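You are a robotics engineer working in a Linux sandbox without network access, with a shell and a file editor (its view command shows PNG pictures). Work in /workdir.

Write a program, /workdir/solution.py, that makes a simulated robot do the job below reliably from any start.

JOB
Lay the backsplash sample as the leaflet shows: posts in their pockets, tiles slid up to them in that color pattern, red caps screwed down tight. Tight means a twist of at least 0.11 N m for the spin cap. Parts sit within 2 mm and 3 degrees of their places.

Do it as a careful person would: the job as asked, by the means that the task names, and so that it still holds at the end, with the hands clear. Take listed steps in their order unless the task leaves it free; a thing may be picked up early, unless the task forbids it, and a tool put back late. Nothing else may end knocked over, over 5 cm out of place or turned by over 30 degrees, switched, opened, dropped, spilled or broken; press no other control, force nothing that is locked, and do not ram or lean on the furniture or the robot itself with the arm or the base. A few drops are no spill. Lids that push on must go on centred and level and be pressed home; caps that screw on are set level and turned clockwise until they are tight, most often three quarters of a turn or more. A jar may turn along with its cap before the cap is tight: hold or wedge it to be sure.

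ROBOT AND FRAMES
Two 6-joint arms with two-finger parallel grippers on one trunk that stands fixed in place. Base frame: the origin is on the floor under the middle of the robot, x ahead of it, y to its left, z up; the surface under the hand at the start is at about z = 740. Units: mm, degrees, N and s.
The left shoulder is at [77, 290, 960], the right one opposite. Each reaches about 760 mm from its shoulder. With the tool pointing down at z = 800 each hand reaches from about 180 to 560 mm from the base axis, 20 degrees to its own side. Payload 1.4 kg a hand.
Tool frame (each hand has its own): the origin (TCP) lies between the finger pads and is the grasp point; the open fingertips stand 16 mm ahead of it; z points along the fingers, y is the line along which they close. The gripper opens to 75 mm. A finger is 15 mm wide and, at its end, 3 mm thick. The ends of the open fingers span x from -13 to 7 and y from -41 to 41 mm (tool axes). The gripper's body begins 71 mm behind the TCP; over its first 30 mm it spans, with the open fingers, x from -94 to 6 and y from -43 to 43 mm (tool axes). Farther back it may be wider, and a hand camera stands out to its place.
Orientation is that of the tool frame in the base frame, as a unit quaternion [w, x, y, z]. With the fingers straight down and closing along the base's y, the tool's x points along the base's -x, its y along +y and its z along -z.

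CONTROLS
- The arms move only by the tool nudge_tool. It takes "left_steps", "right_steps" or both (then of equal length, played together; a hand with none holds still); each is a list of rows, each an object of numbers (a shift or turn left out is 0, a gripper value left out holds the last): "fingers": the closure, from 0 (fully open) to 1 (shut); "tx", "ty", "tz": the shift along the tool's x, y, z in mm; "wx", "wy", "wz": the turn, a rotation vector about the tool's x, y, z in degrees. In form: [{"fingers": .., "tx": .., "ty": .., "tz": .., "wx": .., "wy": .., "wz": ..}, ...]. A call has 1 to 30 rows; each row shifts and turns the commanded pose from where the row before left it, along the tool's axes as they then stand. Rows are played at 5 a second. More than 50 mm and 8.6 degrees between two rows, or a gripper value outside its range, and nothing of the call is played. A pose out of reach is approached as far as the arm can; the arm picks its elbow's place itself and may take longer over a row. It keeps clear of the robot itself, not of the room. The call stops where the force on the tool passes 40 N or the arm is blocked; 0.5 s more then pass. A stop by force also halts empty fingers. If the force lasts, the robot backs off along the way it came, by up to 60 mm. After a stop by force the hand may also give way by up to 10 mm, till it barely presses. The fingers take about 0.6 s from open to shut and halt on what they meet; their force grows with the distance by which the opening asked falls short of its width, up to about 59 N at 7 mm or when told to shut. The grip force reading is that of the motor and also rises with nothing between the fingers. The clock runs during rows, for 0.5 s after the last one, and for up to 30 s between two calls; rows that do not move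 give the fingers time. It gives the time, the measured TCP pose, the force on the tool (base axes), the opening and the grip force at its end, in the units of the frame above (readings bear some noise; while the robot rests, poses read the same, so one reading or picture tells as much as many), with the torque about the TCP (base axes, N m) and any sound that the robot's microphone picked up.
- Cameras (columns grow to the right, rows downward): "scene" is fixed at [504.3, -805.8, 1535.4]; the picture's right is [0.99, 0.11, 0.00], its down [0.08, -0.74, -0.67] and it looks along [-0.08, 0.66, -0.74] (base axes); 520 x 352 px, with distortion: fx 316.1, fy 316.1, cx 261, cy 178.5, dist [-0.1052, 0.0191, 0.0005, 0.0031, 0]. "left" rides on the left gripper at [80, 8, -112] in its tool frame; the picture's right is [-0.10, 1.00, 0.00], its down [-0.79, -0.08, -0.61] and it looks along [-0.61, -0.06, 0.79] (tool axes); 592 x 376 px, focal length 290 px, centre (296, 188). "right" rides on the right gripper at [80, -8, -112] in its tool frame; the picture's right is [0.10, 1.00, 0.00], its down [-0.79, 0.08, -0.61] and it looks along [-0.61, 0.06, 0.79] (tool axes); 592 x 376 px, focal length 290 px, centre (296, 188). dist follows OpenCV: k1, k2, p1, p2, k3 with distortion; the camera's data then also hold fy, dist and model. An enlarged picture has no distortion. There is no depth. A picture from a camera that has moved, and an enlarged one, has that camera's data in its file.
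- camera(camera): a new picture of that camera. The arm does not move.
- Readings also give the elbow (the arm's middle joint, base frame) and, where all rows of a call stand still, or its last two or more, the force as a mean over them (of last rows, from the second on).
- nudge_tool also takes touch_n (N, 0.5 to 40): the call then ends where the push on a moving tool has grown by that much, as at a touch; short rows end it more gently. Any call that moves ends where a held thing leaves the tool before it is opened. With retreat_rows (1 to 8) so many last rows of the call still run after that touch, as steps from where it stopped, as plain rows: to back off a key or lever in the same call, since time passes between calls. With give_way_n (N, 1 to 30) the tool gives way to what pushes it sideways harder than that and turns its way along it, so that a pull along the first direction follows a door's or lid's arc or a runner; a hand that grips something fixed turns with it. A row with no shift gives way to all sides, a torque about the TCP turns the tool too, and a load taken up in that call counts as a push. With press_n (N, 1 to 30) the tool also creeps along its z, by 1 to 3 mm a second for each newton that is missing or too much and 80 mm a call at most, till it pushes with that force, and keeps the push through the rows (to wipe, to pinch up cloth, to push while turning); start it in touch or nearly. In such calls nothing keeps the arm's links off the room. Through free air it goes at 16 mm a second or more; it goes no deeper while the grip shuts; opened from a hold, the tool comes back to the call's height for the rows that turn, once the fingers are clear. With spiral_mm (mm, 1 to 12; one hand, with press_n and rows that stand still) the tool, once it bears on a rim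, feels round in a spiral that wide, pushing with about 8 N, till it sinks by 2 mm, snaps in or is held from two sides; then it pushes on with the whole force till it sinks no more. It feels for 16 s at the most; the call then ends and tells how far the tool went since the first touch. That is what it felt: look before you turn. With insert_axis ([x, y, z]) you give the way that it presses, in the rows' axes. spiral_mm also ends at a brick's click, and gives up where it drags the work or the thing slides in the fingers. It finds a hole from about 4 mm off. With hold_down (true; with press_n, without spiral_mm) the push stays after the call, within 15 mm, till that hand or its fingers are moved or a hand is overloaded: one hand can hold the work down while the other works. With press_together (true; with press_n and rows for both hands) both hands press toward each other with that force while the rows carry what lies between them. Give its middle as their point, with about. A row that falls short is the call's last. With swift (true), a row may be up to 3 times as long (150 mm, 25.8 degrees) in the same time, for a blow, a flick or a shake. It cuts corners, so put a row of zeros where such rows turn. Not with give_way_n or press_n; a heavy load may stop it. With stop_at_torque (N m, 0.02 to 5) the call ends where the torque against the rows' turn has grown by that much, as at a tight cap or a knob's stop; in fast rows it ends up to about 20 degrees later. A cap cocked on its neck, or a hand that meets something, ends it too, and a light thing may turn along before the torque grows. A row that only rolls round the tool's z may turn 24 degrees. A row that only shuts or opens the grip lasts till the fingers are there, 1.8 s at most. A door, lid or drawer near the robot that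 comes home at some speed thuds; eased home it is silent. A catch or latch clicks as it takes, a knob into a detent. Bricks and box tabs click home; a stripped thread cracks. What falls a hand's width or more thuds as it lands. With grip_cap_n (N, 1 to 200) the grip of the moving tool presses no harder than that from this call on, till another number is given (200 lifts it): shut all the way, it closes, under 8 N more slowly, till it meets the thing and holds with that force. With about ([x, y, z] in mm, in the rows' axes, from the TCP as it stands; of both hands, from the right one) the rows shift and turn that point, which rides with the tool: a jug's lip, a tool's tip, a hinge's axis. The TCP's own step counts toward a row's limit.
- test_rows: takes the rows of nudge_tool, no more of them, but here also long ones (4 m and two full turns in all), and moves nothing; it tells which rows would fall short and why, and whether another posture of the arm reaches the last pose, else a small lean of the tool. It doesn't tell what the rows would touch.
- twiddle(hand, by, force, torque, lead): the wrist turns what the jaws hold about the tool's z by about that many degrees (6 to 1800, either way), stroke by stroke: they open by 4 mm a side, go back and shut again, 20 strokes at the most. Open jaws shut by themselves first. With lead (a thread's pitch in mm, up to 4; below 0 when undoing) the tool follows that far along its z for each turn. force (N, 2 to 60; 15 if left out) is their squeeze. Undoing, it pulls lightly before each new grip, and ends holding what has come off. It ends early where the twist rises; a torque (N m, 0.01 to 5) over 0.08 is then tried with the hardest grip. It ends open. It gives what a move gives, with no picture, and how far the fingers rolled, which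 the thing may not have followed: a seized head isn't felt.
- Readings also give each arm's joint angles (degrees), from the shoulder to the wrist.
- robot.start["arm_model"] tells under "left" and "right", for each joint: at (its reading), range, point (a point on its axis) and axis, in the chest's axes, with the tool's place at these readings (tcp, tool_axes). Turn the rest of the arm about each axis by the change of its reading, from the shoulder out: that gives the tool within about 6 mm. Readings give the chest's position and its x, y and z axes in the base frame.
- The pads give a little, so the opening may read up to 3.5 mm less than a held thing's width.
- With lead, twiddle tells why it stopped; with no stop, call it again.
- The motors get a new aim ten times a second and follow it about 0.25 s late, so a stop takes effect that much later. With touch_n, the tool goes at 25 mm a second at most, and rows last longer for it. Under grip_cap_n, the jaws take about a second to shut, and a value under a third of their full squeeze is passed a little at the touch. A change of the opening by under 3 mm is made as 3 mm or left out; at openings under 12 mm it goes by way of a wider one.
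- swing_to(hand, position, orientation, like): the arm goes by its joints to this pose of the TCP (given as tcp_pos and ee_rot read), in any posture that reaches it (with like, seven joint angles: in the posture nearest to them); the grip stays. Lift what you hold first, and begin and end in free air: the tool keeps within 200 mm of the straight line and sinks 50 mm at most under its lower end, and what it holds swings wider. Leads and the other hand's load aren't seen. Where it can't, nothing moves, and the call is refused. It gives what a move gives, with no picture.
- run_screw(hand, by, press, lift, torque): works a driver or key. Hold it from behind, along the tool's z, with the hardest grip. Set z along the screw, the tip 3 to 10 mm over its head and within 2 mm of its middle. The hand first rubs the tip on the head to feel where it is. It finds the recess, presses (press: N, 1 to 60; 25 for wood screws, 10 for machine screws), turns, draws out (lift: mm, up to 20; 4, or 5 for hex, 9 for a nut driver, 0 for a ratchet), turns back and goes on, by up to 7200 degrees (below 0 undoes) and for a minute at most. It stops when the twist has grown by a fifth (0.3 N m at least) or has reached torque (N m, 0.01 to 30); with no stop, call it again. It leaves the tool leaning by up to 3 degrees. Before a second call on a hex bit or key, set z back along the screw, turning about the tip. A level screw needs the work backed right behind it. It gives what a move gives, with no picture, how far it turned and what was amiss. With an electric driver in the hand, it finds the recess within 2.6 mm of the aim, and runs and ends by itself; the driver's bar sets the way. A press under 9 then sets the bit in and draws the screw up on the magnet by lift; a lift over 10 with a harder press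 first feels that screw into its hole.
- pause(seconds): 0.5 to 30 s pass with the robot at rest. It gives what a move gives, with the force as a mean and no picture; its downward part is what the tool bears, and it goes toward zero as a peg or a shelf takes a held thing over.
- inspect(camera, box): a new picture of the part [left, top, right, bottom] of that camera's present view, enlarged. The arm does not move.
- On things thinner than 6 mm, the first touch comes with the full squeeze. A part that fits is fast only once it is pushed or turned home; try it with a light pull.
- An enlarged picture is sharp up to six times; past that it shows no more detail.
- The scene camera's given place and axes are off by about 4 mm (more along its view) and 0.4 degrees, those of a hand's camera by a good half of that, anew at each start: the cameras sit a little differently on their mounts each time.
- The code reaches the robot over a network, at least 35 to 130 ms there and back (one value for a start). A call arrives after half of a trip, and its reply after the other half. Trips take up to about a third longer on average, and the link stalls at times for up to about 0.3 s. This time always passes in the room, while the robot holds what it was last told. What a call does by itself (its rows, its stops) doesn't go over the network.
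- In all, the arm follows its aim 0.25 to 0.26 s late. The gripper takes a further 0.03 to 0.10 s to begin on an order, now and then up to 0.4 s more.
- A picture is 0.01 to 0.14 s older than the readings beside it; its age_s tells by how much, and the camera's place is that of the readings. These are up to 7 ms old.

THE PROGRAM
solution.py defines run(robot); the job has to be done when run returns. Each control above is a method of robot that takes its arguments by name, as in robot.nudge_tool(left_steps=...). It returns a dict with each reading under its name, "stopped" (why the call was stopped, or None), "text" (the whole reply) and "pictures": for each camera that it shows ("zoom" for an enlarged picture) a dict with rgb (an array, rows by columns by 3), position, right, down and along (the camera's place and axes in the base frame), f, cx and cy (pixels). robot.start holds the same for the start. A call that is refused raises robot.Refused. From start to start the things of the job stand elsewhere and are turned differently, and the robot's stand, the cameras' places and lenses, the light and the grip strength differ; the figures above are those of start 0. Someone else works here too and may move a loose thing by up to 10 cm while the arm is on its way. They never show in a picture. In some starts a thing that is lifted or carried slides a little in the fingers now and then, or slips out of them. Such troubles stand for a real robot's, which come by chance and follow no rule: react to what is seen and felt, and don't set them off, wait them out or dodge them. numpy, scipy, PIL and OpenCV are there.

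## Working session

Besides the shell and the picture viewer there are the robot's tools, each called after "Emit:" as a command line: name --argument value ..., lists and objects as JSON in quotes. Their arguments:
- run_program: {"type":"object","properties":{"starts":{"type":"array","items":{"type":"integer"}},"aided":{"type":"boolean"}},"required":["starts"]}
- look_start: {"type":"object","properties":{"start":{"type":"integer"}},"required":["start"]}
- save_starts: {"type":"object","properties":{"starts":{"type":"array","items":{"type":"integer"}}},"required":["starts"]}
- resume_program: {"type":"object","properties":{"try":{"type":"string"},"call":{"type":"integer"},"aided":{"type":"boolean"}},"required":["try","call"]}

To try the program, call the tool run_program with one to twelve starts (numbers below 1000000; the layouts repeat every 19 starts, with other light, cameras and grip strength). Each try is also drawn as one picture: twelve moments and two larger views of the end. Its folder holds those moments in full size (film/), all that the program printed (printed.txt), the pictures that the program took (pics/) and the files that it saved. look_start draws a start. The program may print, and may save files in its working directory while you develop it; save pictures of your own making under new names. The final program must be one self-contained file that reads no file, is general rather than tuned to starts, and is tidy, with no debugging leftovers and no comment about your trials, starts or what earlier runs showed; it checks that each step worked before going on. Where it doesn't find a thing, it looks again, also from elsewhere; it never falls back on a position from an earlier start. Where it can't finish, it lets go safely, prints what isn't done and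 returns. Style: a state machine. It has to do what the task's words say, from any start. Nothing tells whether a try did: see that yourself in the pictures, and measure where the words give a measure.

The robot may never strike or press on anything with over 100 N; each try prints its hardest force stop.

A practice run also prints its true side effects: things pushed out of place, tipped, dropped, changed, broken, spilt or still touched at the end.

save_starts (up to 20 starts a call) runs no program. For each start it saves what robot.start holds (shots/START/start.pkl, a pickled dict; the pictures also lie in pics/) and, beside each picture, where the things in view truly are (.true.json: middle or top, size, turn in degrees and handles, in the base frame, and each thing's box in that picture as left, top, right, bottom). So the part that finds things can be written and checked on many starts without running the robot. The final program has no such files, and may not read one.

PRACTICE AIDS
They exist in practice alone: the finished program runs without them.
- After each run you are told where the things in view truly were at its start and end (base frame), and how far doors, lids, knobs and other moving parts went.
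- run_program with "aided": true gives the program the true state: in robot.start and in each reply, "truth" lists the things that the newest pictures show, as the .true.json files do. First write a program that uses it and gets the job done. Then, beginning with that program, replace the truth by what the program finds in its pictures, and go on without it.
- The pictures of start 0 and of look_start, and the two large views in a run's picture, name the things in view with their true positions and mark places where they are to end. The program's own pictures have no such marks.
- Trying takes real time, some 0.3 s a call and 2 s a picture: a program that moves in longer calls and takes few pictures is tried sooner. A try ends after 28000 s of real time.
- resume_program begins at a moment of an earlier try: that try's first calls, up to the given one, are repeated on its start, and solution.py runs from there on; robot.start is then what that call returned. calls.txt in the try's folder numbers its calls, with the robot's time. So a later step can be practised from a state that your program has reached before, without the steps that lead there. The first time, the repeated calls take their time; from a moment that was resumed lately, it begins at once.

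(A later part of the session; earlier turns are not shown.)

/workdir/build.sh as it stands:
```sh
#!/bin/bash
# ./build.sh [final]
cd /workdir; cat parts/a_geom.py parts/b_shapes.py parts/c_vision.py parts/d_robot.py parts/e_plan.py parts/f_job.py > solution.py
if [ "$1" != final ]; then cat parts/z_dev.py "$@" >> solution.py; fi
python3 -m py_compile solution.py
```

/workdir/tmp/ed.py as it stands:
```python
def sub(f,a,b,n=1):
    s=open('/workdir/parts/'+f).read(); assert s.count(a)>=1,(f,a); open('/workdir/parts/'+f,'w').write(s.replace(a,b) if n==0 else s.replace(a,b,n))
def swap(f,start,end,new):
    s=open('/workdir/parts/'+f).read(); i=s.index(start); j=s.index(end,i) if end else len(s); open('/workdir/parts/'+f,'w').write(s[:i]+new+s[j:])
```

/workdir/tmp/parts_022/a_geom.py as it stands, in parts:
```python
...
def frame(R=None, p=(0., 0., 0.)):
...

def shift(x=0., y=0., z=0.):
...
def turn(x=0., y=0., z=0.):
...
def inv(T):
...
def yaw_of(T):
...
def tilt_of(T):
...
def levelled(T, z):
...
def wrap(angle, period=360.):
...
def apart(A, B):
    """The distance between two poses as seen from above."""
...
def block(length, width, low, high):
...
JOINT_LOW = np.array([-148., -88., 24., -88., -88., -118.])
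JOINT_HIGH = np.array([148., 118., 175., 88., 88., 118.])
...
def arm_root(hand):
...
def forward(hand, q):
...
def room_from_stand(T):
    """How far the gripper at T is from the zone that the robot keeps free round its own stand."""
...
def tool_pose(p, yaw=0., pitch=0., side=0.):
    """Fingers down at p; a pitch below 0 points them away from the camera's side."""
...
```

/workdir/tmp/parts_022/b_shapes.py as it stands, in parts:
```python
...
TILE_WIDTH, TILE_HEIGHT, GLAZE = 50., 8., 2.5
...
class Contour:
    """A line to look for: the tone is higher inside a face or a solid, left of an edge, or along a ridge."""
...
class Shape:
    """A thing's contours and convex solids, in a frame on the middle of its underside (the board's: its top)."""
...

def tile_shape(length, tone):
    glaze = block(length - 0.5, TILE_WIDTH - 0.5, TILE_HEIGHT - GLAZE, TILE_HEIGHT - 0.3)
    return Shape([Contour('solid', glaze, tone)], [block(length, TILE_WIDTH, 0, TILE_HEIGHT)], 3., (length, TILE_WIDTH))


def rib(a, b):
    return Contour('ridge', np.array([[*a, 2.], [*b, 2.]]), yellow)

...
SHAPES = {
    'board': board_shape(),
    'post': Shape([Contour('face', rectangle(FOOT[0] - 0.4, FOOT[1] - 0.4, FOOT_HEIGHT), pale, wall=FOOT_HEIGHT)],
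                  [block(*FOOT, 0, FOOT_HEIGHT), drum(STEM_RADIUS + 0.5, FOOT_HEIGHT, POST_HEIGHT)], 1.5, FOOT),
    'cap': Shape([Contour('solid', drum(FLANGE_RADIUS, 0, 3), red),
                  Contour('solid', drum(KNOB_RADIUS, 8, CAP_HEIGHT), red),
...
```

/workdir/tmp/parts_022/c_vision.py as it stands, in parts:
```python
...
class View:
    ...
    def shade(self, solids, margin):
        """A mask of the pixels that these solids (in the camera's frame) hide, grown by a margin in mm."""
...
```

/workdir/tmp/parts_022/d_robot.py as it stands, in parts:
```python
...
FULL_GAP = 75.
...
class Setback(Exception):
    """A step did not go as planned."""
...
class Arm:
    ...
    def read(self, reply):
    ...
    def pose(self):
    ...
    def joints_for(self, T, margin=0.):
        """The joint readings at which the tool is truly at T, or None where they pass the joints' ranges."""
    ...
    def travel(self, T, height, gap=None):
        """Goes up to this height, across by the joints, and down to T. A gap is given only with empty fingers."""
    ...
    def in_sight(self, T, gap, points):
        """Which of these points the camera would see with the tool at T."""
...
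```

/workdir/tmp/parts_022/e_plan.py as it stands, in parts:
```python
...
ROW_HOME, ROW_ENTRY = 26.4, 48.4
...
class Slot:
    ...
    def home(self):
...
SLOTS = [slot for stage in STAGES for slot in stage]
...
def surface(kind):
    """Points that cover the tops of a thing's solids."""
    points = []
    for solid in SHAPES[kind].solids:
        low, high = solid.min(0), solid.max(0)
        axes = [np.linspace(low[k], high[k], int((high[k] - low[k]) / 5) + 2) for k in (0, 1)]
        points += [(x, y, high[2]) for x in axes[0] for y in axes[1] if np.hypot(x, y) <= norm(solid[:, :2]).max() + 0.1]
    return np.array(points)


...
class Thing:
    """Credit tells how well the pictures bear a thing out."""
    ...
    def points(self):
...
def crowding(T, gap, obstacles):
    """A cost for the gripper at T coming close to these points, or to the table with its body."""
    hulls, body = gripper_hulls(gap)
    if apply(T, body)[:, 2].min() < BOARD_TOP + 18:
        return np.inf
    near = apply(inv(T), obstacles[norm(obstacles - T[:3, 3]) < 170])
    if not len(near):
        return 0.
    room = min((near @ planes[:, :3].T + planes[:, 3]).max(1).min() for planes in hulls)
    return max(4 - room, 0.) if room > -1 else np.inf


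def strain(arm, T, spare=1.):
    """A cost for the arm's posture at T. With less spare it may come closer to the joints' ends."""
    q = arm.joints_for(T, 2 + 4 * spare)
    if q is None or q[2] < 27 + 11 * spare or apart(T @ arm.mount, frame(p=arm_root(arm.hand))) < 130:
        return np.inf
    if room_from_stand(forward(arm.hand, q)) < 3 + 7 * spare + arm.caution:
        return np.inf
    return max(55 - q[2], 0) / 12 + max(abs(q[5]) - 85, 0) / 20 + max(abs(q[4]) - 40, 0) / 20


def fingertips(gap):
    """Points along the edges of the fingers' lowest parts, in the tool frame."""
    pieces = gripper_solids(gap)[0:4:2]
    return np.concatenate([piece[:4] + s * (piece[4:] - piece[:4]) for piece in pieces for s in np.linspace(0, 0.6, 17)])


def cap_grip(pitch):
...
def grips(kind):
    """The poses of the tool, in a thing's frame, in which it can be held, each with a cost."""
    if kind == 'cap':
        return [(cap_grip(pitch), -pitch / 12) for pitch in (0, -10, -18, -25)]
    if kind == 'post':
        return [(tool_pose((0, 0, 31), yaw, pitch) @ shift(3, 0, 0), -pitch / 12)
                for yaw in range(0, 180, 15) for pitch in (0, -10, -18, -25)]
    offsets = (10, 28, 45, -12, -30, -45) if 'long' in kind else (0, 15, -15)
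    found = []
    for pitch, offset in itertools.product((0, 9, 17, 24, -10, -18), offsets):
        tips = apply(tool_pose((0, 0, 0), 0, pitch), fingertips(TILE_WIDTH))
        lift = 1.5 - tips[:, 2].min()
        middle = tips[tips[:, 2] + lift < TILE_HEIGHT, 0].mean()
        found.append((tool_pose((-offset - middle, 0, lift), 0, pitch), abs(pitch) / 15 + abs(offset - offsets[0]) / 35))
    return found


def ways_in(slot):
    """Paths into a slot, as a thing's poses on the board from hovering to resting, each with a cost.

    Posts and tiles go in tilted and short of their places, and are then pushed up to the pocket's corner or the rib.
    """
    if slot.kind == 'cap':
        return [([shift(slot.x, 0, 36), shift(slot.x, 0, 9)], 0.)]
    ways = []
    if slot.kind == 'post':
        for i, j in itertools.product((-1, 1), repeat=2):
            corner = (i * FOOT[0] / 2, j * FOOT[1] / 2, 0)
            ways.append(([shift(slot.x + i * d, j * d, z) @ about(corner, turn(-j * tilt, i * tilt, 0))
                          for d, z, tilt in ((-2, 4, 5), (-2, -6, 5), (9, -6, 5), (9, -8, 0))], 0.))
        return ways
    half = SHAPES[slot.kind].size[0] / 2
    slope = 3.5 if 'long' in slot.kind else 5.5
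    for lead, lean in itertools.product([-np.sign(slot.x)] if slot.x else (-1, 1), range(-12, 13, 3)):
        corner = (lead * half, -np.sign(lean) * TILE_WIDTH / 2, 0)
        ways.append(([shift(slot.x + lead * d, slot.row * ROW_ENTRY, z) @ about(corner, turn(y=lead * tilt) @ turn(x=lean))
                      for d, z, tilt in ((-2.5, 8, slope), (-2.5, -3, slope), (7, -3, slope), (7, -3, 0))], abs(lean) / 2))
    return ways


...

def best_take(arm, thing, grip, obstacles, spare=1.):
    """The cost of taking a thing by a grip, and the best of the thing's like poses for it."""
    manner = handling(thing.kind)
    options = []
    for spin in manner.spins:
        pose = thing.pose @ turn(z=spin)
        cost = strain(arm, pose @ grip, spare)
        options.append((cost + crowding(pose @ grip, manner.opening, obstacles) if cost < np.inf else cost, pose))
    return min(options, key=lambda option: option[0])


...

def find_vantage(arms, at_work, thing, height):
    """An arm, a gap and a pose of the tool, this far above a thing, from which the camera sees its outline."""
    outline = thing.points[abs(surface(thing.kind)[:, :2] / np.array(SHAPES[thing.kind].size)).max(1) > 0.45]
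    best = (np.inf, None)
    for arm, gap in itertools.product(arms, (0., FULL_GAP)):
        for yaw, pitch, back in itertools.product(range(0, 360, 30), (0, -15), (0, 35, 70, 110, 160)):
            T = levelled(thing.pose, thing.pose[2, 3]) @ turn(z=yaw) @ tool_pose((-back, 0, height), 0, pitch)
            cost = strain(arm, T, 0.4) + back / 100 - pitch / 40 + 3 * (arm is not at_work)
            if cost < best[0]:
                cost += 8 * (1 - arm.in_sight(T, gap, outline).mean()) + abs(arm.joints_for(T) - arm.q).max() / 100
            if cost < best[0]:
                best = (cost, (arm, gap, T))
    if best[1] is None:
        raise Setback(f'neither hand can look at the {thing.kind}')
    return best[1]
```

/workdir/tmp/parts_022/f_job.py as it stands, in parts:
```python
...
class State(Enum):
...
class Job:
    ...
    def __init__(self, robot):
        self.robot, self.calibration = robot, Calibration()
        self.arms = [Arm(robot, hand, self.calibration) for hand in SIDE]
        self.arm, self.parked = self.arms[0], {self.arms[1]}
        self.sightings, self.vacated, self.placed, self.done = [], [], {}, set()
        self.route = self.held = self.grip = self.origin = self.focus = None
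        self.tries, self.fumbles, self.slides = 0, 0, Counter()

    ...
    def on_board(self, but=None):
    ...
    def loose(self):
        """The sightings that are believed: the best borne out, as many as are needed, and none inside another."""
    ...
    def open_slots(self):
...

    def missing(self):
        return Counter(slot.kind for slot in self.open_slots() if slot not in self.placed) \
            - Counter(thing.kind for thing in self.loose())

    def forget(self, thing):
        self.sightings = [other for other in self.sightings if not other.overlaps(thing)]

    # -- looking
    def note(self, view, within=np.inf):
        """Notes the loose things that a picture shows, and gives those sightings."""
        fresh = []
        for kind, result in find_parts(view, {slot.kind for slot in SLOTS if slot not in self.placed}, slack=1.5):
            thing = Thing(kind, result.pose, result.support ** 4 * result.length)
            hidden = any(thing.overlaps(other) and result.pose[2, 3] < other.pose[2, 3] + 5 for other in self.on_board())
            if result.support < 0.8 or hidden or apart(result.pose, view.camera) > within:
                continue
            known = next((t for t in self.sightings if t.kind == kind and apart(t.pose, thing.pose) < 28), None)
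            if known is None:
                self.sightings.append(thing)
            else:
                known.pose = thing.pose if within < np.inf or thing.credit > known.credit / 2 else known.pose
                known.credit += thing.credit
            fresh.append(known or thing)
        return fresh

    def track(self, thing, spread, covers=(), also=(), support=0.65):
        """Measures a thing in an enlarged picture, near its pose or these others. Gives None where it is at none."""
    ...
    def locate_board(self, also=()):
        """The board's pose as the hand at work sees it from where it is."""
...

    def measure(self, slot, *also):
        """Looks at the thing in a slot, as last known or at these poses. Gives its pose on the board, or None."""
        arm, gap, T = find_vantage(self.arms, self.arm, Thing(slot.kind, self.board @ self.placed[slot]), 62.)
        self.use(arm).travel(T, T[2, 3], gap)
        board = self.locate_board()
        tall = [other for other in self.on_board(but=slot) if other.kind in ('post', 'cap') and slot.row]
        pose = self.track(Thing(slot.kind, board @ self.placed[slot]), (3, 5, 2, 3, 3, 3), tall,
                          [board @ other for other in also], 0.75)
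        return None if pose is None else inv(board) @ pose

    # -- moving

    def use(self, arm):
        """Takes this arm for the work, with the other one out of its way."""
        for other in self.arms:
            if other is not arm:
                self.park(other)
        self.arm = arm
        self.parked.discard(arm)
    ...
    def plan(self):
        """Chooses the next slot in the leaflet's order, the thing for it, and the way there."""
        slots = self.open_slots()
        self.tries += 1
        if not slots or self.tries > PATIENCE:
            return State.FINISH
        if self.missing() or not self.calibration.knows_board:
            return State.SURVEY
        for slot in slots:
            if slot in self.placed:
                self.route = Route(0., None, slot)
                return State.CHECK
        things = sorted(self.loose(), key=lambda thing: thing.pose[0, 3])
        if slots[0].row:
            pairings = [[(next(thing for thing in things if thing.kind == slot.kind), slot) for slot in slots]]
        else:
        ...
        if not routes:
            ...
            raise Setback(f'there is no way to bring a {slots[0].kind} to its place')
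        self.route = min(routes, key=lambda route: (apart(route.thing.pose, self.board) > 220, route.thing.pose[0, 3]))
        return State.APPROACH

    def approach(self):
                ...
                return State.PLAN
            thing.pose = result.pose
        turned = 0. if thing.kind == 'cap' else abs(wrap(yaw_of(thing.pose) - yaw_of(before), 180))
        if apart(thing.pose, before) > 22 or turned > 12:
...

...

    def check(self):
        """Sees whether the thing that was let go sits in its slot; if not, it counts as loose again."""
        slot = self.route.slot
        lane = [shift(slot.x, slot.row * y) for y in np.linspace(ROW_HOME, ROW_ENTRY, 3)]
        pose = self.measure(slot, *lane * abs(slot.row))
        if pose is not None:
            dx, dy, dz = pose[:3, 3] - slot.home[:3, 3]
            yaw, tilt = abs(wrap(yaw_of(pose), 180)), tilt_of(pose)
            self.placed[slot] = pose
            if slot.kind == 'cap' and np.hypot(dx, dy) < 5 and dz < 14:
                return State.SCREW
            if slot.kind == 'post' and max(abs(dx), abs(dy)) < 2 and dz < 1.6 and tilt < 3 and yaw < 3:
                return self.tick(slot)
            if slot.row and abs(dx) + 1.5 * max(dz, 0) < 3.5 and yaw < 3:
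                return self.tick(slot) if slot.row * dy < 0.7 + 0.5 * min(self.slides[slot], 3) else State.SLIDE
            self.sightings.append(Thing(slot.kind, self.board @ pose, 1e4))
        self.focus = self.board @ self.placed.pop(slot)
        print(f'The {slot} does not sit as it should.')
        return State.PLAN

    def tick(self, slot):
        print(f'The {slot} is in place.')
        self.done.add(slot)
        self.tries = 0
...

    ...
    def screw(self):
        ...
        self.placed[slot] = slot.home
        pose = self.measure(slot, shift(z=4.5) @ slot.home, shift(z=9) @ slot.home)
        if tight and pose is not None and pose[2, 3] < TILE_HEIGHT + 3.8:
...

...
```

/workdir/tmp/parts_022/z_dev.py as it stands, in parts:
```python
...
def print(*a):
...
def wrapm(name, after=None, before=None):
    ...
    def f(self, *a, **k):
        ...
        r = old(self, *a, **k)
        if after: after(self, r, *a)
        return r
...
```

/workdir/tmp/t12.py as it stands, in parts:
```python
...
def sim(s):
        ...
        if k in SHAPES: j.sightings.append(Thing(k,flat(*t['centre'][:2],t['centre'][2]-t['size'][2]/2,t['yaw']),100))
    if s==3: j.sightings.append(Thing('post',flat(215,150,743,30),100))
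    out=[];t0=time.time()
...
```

```bash
cd /workdir; cat > tmp/e30.py <<'E'
exec(open('/workdir/tmp/ed.py').read())
# shapes: white tiles show only their top
swap('b_shapes.py','def tile_shape','def rib','''def tile_shape(length, tone):
    """The glaze reaches a little down the sides, where only a coloured one stands out from the shade."""
    glaze = block(length - 0.5, TILE_WIDTH - 0.5, TILE_HEIGHT - (0.4 if tone is pale else GLAZE), TILE_HEIGHT - 0.3)
    return Shape([Contour('solid', glaze, tone)], [block(length, TILE_WIDTH, 0, TILE_HEIGHT)], 3., (length, TILE_WIDTH))


''')
sub('e_plan.py','int((high[k] - low[k]) / 5) + 2','int((high[k] - low[k]) / 3) + 2')
sub('e_plan.py','if room > -1 else np.inf','if room > 0 else np.inf')
swap('e_plan.py','def strain','def fingertips','''def strain(arm, T, comfort=1.):
    """A cost for the arm's posture at T. It jumps where the room to the nearest limit is less than the comfort asked."""
    q = arm.joints_for(T, 2.)
    if q is None:
        return np.inf
    room = min((np.minimum(q - JOINT_LOW, JOINT_HIGH - q).min() - 2) / 4, (q[2] - 27) / 11,
               (apart(T @ arm.mount, frame(p=arm_root(arm.hand))) - 90) / 40,
               (room_from_stand(forward(arm.hand, q)) - 3 - arm.caution) / 7)
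    if room < 0.15:
        return np.inf
    cost = max(55 - q[2], 0) / 12 + max(abs(q[5]) - 85, 0) / 20 + max(abs(q[4]) - 40, 0) / 20
    return cost + (room < comfort) * (10 + 20 * (comfort - room))


''')
sub('e_plan.py',"return [(cap_grip(pitch), -pitch / 12) for pitch in (0, -10, -18, -25)]","return [(cap_grip(pitch), abs(pitch) / 12) for pitch in (0, -10, -18, -25, 12, 22)]")
sub('e_plan.py',"""shift(3, 0, 0), -pitch / 12)
                for yaw in range(0, 180, 15) for pitch in (0, -10, -18, -25)]""","""shift(3, 0, 0), abs(pitch) / 12)
                for yaw in range(0, 180, 15) for pitch in (0, -10, -18, -25, 12, 22)]""")
sub('e_plan.py','obstacles, spare=1.):','obstacles, comfort=1.):',0)
sub('e_plan.py',', spare)',', comfort)',0)
sub('e_plan.py','((-2.5, 8, slope), (-2.5, -3, slope), (7, -3, slope), (7, -3, 0))','((-2.5, 8, slope), (-2.5, -4.5, slope), (7, -4.5, slope), (7, -3, 0))')
swap('e_plan.py','def find_vantage',None,'''def find_vantage(arms, at_work, thing, height, across=False):
    """An arm, a gap and a pose of the tool, this far above a thing, from which the camera sees its outline.

    A view across the thing's length shows best where its ends lie.
    """
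    outline = thing.points[abs(surface(thing.kind)[:, :2] / np.array(SHAPES[thing.kind].size)).max(1) > 0.47]
    best = (np.inf, None)
    for arm, gap in itertools.product(arms, (0., FULL_GAP)):
        for yaw, pitch, back in itertools.product(range(0, 360, 30), (0, -15), (-10, 35, 70, 110, 160)):
            T = levelled(thing.pose, thing.pose[2, 3]) @ turn(z=yaw) @ tool_pose((-back, 0, height), 0, pitch)
            cost = back / 100 - pitch / 40 + 3 * (arm is not at_work) + across * abs(wrap(yaw - 90, 180)) / 12
            if cost < best[0]:
                cost += strain(arm, T, 0.4)
            if cost < best[0]:
                cost += 8 * (1 - arm.in_sight(T, gap, outline).mean()) + abs(arm.joints_for(T) - arm.q).max() / 100
            if cost < best[0]:
                best = (cost, (arm, gap, T))
    if best[1] is None:
        raise Setback(f'neither hand can look at the {thing.kind}')
    return best[1]
''')
E
python3 tmp/e30.py; grep -n "spare" parts/*.py; cd tmp; cat lay.py; sed -i 's/flat(215,150,743,30)/flat(197,212,743,30)/' t12.py; (python3 t12.py 0 1 2 3 4 5 6 7 8 9 > o1.txt 2>&1 &  python3 t12.py 10 11 12 13 14 15 16 17 18 > o2.txt 2>&1; wait); sleep 20; cat o1.txt o2.txt
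```

```text
import sys,json
sys.path.insert(0,'/workdir/src')
from kin0 import *
def layout(s):
    seen={}
    for c in ['scene','left','right']:
        for t in json.load(open(f'/workdir/shots/{s}/pics/000_{c}.true.json'))['things']:
            if any(w in t['name'] for w in ['tile','leveling','spin cap']): seen[(t['name'],tuple(t['centre']))]=t
    return list(seen.values())
def margin(h,T):
    q=ik(h,T)
    if q is None: return -99
    lo=LO.copy();lo[2]=22
    return min((q-lo).min(),(HI-q).min())
0 8s p:L0 p0 | p:R0 p0 | gl:L1 p0 s0g | wl:L5 p-18 s*0 | bh:R0 p0 s0 | wh:R0 p0 s8 | gl:R0 p0 s0 | c:R0 p0 t0/180 | c:L0 p0 t0/180 | FINISH
1 8s p:L0 p0 | p:R0 p0 | gl:L1 p-10 s16 | wl:L6 p0 ASIDE | wl:R1 p0 s0 | bh:R0 p0 s0 | wh:R0 p0 s0 | gl:R1 p-18 s0 | c:L0 p0 t0/180 | c:R0 p0 t0/180 | FINISH
2 14s p:L0 p0 | p:R0 p0 | gl:L2 p-10 s20 | wl:draw60(24,g0) | wl:L1 p0 s0 | bh:R6 p0 ASIDE | bh:L1 p0 s0 | wh:R1 p0 s16 | gl:draw45(24,g0) | gl:R2 p9 s24 | c:L0 p0 t0/180 | c:R0 p0 t0/180 | FINISH
3 8s p:L13 p22 | p:R0 p0 | gl:L2 p-18 s*0 | wl:L1 p0 s0g | bh:R0 p0 s0 | wh:R0 p0 s0 | gl:R0 p0 s0 | c:L0 p0 t0/180 | c:R0 p0 t0/180 | FINISH
4 15s p:L2 p-18 | p:R0 p0 | gl:L8 p-18 l9 s35 | wl:draw60(24,g0) | wl:L12 p0 ASIDE | wl:R7 p0 l9 s24 | bh:R0 p0 s0 | wh:R1 p-18 s16 | gl:draw60(24,g0) | gl:R0 p0 s0 | c:R1 p0 t10/180 | c:L2 p-25 t*25/120 | FINISH
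5 5s p:R0 p0 | p:L1 p0 | gl:R4 p-18 s0 | wl:L1 p-10 s16 | bh:R0 p0 s0 | wh:R0 p0 s0 | gl:R0 p0 s0 | c:R1 p0 t0/180 | c:R0 p0 t0/180 | FINISH
6 5s p:L0 p0 | p:R0 p0 | gl:L1 p0 s0 | wl:L2 p-10 s*0 | bh:R0 p0 s0 | wh:R1 p-10 s12 | gl:R0 p0 s0 | c:L0 p0 t0/180 | c:R0 p0 t0/180 | FINISH
7 13s p:R0 p0 | p:L3 p-25 | gl:L8 p0 ASIDE | gl:R2 p-18 s33 | wl:L8 p-10 ASIDE | wl:R1 p0 s8 | bh:R0 p0 s0 | wh:R1 p-10 s8 | gl:R3 p24 s0 | c:R1 p0 t10/180 | c:L6 p0 ASIDE | c:R0 p0 t0/180 | FINISH
8 14s p:R0 p0 | p:L0 p0 | gl:L6 p0 ASIDE | gl:R1 p0 s0 | wl:draw45(24,g0) | wl:L1 p-10 s16 | bh:R2 p9 s20 | wh:R2 p9 s8 | gl:draw105(40,g0) | gl:R1 p-10 s8 | c:L2 p-18 t10/180 | c:R0 p0 t0/180 | FINISH
9 18s p:L1 p0 | p:R1 p0 | gl:L4 p24 s35 | wl:draw60(24,g0) | wl:L14 p0 ASIDE | wl:R9 p-10 l12 s32 | bh:R0 p0 s0 | wh:R7 p-10 ASIDE | wh:L1 p-10 s0 | gl:draw30(32,g0) | gl:R3 p-18 s16 | c:L2 p-18 t25/120 | c:R2 p-18 t25/120 | FINISH
10 17s p:R0 p0 | p:L3 p-25 | gl:L9 p-18 ASIDE | gl:R1 p0 s0 | wl:draw90(32,g0) | wl:L4 p-18 s20 | bh:R29 p17 l12 s39 | wh:R4 p0 l3 s16 | gl:draw60(32,g0) | gl:R6 p24 l3 s32 | c:R1 p0 t10/180 | c:L8 p0 ASIDE | c:R2 p-25 t25/120 | FINISH
11 7s p:R0 p0 | p:R0 p0 | gl:R2 p-18 s0 | wl:L7 p-10 ASIDE | wl:R1 p0 s0 | bh:R0 p0 s0 | wh:R0 p0 s0 | gl:R1 p-18 s0 | c:R0 p0 t0/180 | c:R2 p-25 t0/180 | FINISH
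12 5s p:L0 p0 | p:R0 p0 | gl:L1 p0 s0 | wl:L2 p-18 s*0 | bh:R0 p0 s0 | wh:R0 p0 s0 | gl:R0 p0 s0 | c:L0 p0 t0/180 | c:R0 p0 t0/180 | FINISH
13 9s p:R2 p-18 | p:R2 p-18 | gl:L7 p-10 ASIDE | gl:R1 p0 s8 | wl:L9 p-18 ASIDE | wl:R1 p0 s0 | bh:R0 p0 s0 | wh:R0 p0 s0 | gl:R2 p-18 s0 | c:R0 p0 t0/180 | c:R0 p0 t0/180 | FINISH
14 5s p:R0 p0 | p:L0 p0 | gl:L1 p0 s16 | wl:L1 p0 s0 | bh:R1 p-18 s*0 | wh:R0 p0 s0 | gl:R0 p0 s0 | c:L0 p0 t0/180 | c:R0 p0 t0/180 | FINISH
15 12s p:R0 p0 | p:L2 p-18 | gl:L1 p-10 s8 | wl:L6 p-18 l3 s34 | bh:R1 p-18 s22 | wh:R1 p-10 s0 | gl:draw90(32,g0) | gl:R0 p0 s0 | c:R2 p-18 t10/180 | c:R0 p0 t0/180 | FINISH
16 12s p:L0 p0 | p:R1 p0 | gl:L1 p0 s0 | wl:draw30(16,g0) | wl:L2 p-18 s27 | bh:R1 p-18 s14 | wh:R1 p-10 s0 | gl:draw75(32,g0) | gl:R1 p-10 s0 | c:R2 p-18 t10/180 | c:L0 p0 t0/180 | FINISH
17 16s p:R0 p0 | p:L2 p-18 | gl:L11 p17 l12 s34 | wl:draw60(24,g0) | wl:L8 p0 ASIDE | wl:R3 p-18 s20 | bh:R0 p0 s0 | wh:R6 p-18 l3 s*8 | gl:draw60(24,g0) | gl:R1 p0 s8 | c:L2 p-25 t25/60 | c:R1 p0 t10/180 | FINISH
18 15s p:R0 p0 | p:R0 p0 | gl:L6 p0 ASIDE | gl:R1 p0 s0 | wl:draw60(24,g0) | wl:L1 p-10 s8 | bh:R3 p-18 s33 | wh:R0 p0 s0 | gl:draw75(24,g0) | gl:R0 p0 s8 | c:R0 p0 t0/180 | c:L2 p-18 t*10/180 | FINISH
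```

```bash
cd /workdir; cat > tmp/e31.py <<'E'
exec(open('/workdir/tmp/ed.py').read())
F='f_job.py'
sub(F,"self.tries, self.fumbles, self.slides = 0, 0, Counter()","self.tries, self.fumbles, self.slides, self.misfits = 0, 0, Counter(), Counter()")
swap(F,'    def missing','    def forget','''    def missing(self):
        """The things of the kinds needed next whose places are not known."""
        kinds = {slot.kind for slot in self.open_slots() if slot not in self.placed}
        needed = Counter(slot.kind for slot in SLOTS if slot.kind in kinds and slot not in self.placed)
        return needed - Counter(thing.kind for thing in self.loose())

''')
sub(F,"""            thing = Thing(kind, result.pose, result.support ** 4 * result.length)
""","""            pose = result.pose if kind.endswith('tile') else levelled(result.pose, result.pose[2, 3])
            thing = Thing(kind, pose, result.support ** 4 * result.length)
""")
swap(F,'    def measure','    # -- moving','''    def measure(self, slot, also=(), spread=(3, 5, 2, 3, 3, 3), across=False):
        """Looks at the thing in a slot, as last known or at these poses. Gives its pose on the board, or None."""
        for height in (62., 90.):
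            thing = Thing(slot.kind, self.board @ self.placed[slot])
            arm, gap, T = find_vantage(self.arms, self.arm, thing, height, across)
            self.use(arm).travel(T, T[2, 3], gap)
            board = self.locate_board()
            tall = [other for other in self.on_board(but=slot) if other.kind in ('post', 'cap') and slot.row]
            thing.pose = board @ self.placed[slot]
            pose = self.track(thing, spread, tall, [board @ other for other in also], 0.75)
            if pose is not None:
                return inv(board) @ pose
        return None

''')
sub(F,"things = sorted(self.loose(), key=lambda thing: thing.pose[0, 3])","""turn_of = lambda thing: (apart(thing.pose, self.board) > 220, thing.pose[0, 3])
        things = sorted(self.loose(), key=turn_of)""")
sub(F,"self.route = min(routes, key=lambda route: (apart(route.thing.pose, self.board) > 220, route.thing.pose[0, 3]))","self.route = min(routes, key=lambda route: turn_of(route.thing))")
sub(F,"            thing.pose = result.pose\n","            thing.pose = result.pose if thing.kind.endswith('tile') else levelled(result.pose, result.pose[2, 3])\n")
swap(F,'    def check','    def tick','''    def check(self):
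        """Sees whether the thing that was let go sits in its slot; if not, it counts as loose again."""
        slot = self.route.slot
        lane = [shift(slot.x, slot.row * y) for y in np.linspace(ROW_HOME, ROW_ENTRY, 3) if slot.row]
        at_entry = bool(slot.row) and not self.slides[slot]
        pose = self.measure(slot, lane, across=at_entry)
        if pose is not None:
            dx, dy, dz = pose[:3, 3] - slot.home[:3, 3]
            yaw, tilt = abs(wrap(yaw_of(pose), 180)), tilt_of(pose)
            self.placed[slot] = pose
            if slot.kind == 'cap' and np.hypot(dx, dy) < 5 and dz < 14:
                return State.SCREW
            if slot.kind == 'post' and max(abs(dx), abs(dy)) < 2 and dz < 1.6 and tilt < 3 and yaw < 3:
                return self.tick(slot)
            if slot.row and yaw < 3 and abs(dx) + max(dz, 0) < (3 + self.misfits[slot] if at_entry else 10):
                return self.tick(slot) if slot.row * dy < 0.7 + 0.5 * min(self.slides[slot], 3) else State.SLIDE
            self.sightings.append(Thing(slot.kind, self.board @ pose, 1e4))
        self.focus = self.board @ self.placed.pop(slot)
        self.slides[slot], self.misfits[slot] = 0, self.misfits[slot] + 1
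        print(f'The {slot} does not sit as it should.')
        return State.PLAN

''')
sub(F,"self.measure(slot, shift(z=4.5) @ slot.home, shift(z=9) @ slot.home)","self.measure(slot, [shift(z=4.5) @ slot.home, shift(z=9) @ slot.home])")
sub('z_dev.py',"if after: after(self, r, *a)","if after: after(self, r, *a)")
E
python3 tmp/e31.py; ./build.sh; grep -n "left the" -B12 -A14 runs/022_start26/log.txt | cut -c1-170 | head -90
```

```text
101-[227 298s]  shove right 0.00 tilt 26.97
102-[230 301s]  board [-0.1 -0.5 -0.3 -0.2  0.2 -0.1] s0.97 l296
103-[235 308s] CHECK right
104-[238 312s]  board [ 0.7  0.3  0.1  0.   0.2 -0.2] s0.99 l356
105-[239 312s]  track green l [-0.5 -3.2  1.5 -4.2 -0.3 -2. ] s0.93 l309 s0.93 l309 s0.32 l111 s0.22 l84
106-[239 312s]  MEASURE rear left green long tile [-0.5 -3.2  1.5 -4.2 -0.3 -2. ]
107-[239 312s] >> The rear left green long tile is in place.
108-[239 312s] route rear right white long tile from [566.9 139.4 750.9] cost 8.93 left grip [-28.1   0.   18.8] pitch -18 ASIDE
109-[239 312s] APPROACH right
110-[244 325s] GRASP left
111-[247 327s]  track white l [-1.  -1.3 -4.  -0.7  0.6  0.3] s1.00 l393
112-[249 331s] PUT left
113:[250 333s] !! nudge_tool {'stopped in row 6 (left hand)': 'the held thing left the tool; the commanded pose is now the measured one'} stopped in row 6 (left hand): th
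114:[250 333s] >> Setback in PUT: the left arm was stopped: stopped in row 6 (left hand): the held thing left the tool; the commanded pose is now the measured one.
115-[250 333s] RECOVER left
116:[251 334s] >> The white long tile has left the hand.
117-[252 335s] SURVEY left
118-[255 342s] board [ 506.6 -166.9] -101.72 [('cap', 427, 208, 745, 909), ('white h', 509, -493, 752, 581), ('blue ha', 431, -494, 747, 447), ('green l', 562, -492, 753,
119-[255 342s] route rear right white long tile from [545.5 169.1 756.9] cost 6.89 left grip [-10.5   0.   18.5] pitch -10 ASIDE
120-[255 342s] APPROACH left
121-[258 349s] GRASP left
122-[260 350s]  track white l [ 1.5  0.2 -0.4 -0.1 -0.3 -0.1] s0.98 l387
123-[262 354s] PUT left
124-[265 358s]  track white l [ 0.7 -0.4  0.1 -0.  -0.2  0.1] s0.82 l255
125-[266 358s]  board [ 0.7 -0.3 -0.1  0.5 -0.1  0. ] s0.91 l248
126-[272 364s]  track white l [ 0. -0. -0.  0. -0. -0.] s0.95 l300
127-[273 364s]  board [-0.1 -0.3  0.8 -0.1  0.3  0.4] s0.82 l224
128-[277 369s] route rear right white long tile from [443.9 -23.6 754. ] cost 0.51 right grip [-28.8   0.   17.7] pitch 0 
129-[277 369s] APPROACH left
130-[282 381s] GRASP right
```

```bash
cd /workdir; python3 - <<'E'
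exec(open('/workdir/tmp/ed.py').read())
F='f_job.py'
sub(F,"also=(), spread=(3, 5, 2, 3, 3, 3), across=False):\n        \"\"\"Looks","also=(), across=False):\n        \"\"\"Looks")
sub(F,"self.track(thing, spread, tall,","self.track(thing, (3, 5, 2, 3, 3, 3), tall,")
sub(F,"if slot.row and yaw < 3 and abs(dx)","if slot.row and yaw < 3 and tilt < 6 and abs(dx)")
E
./build.sh
```

```text
(no output)
```

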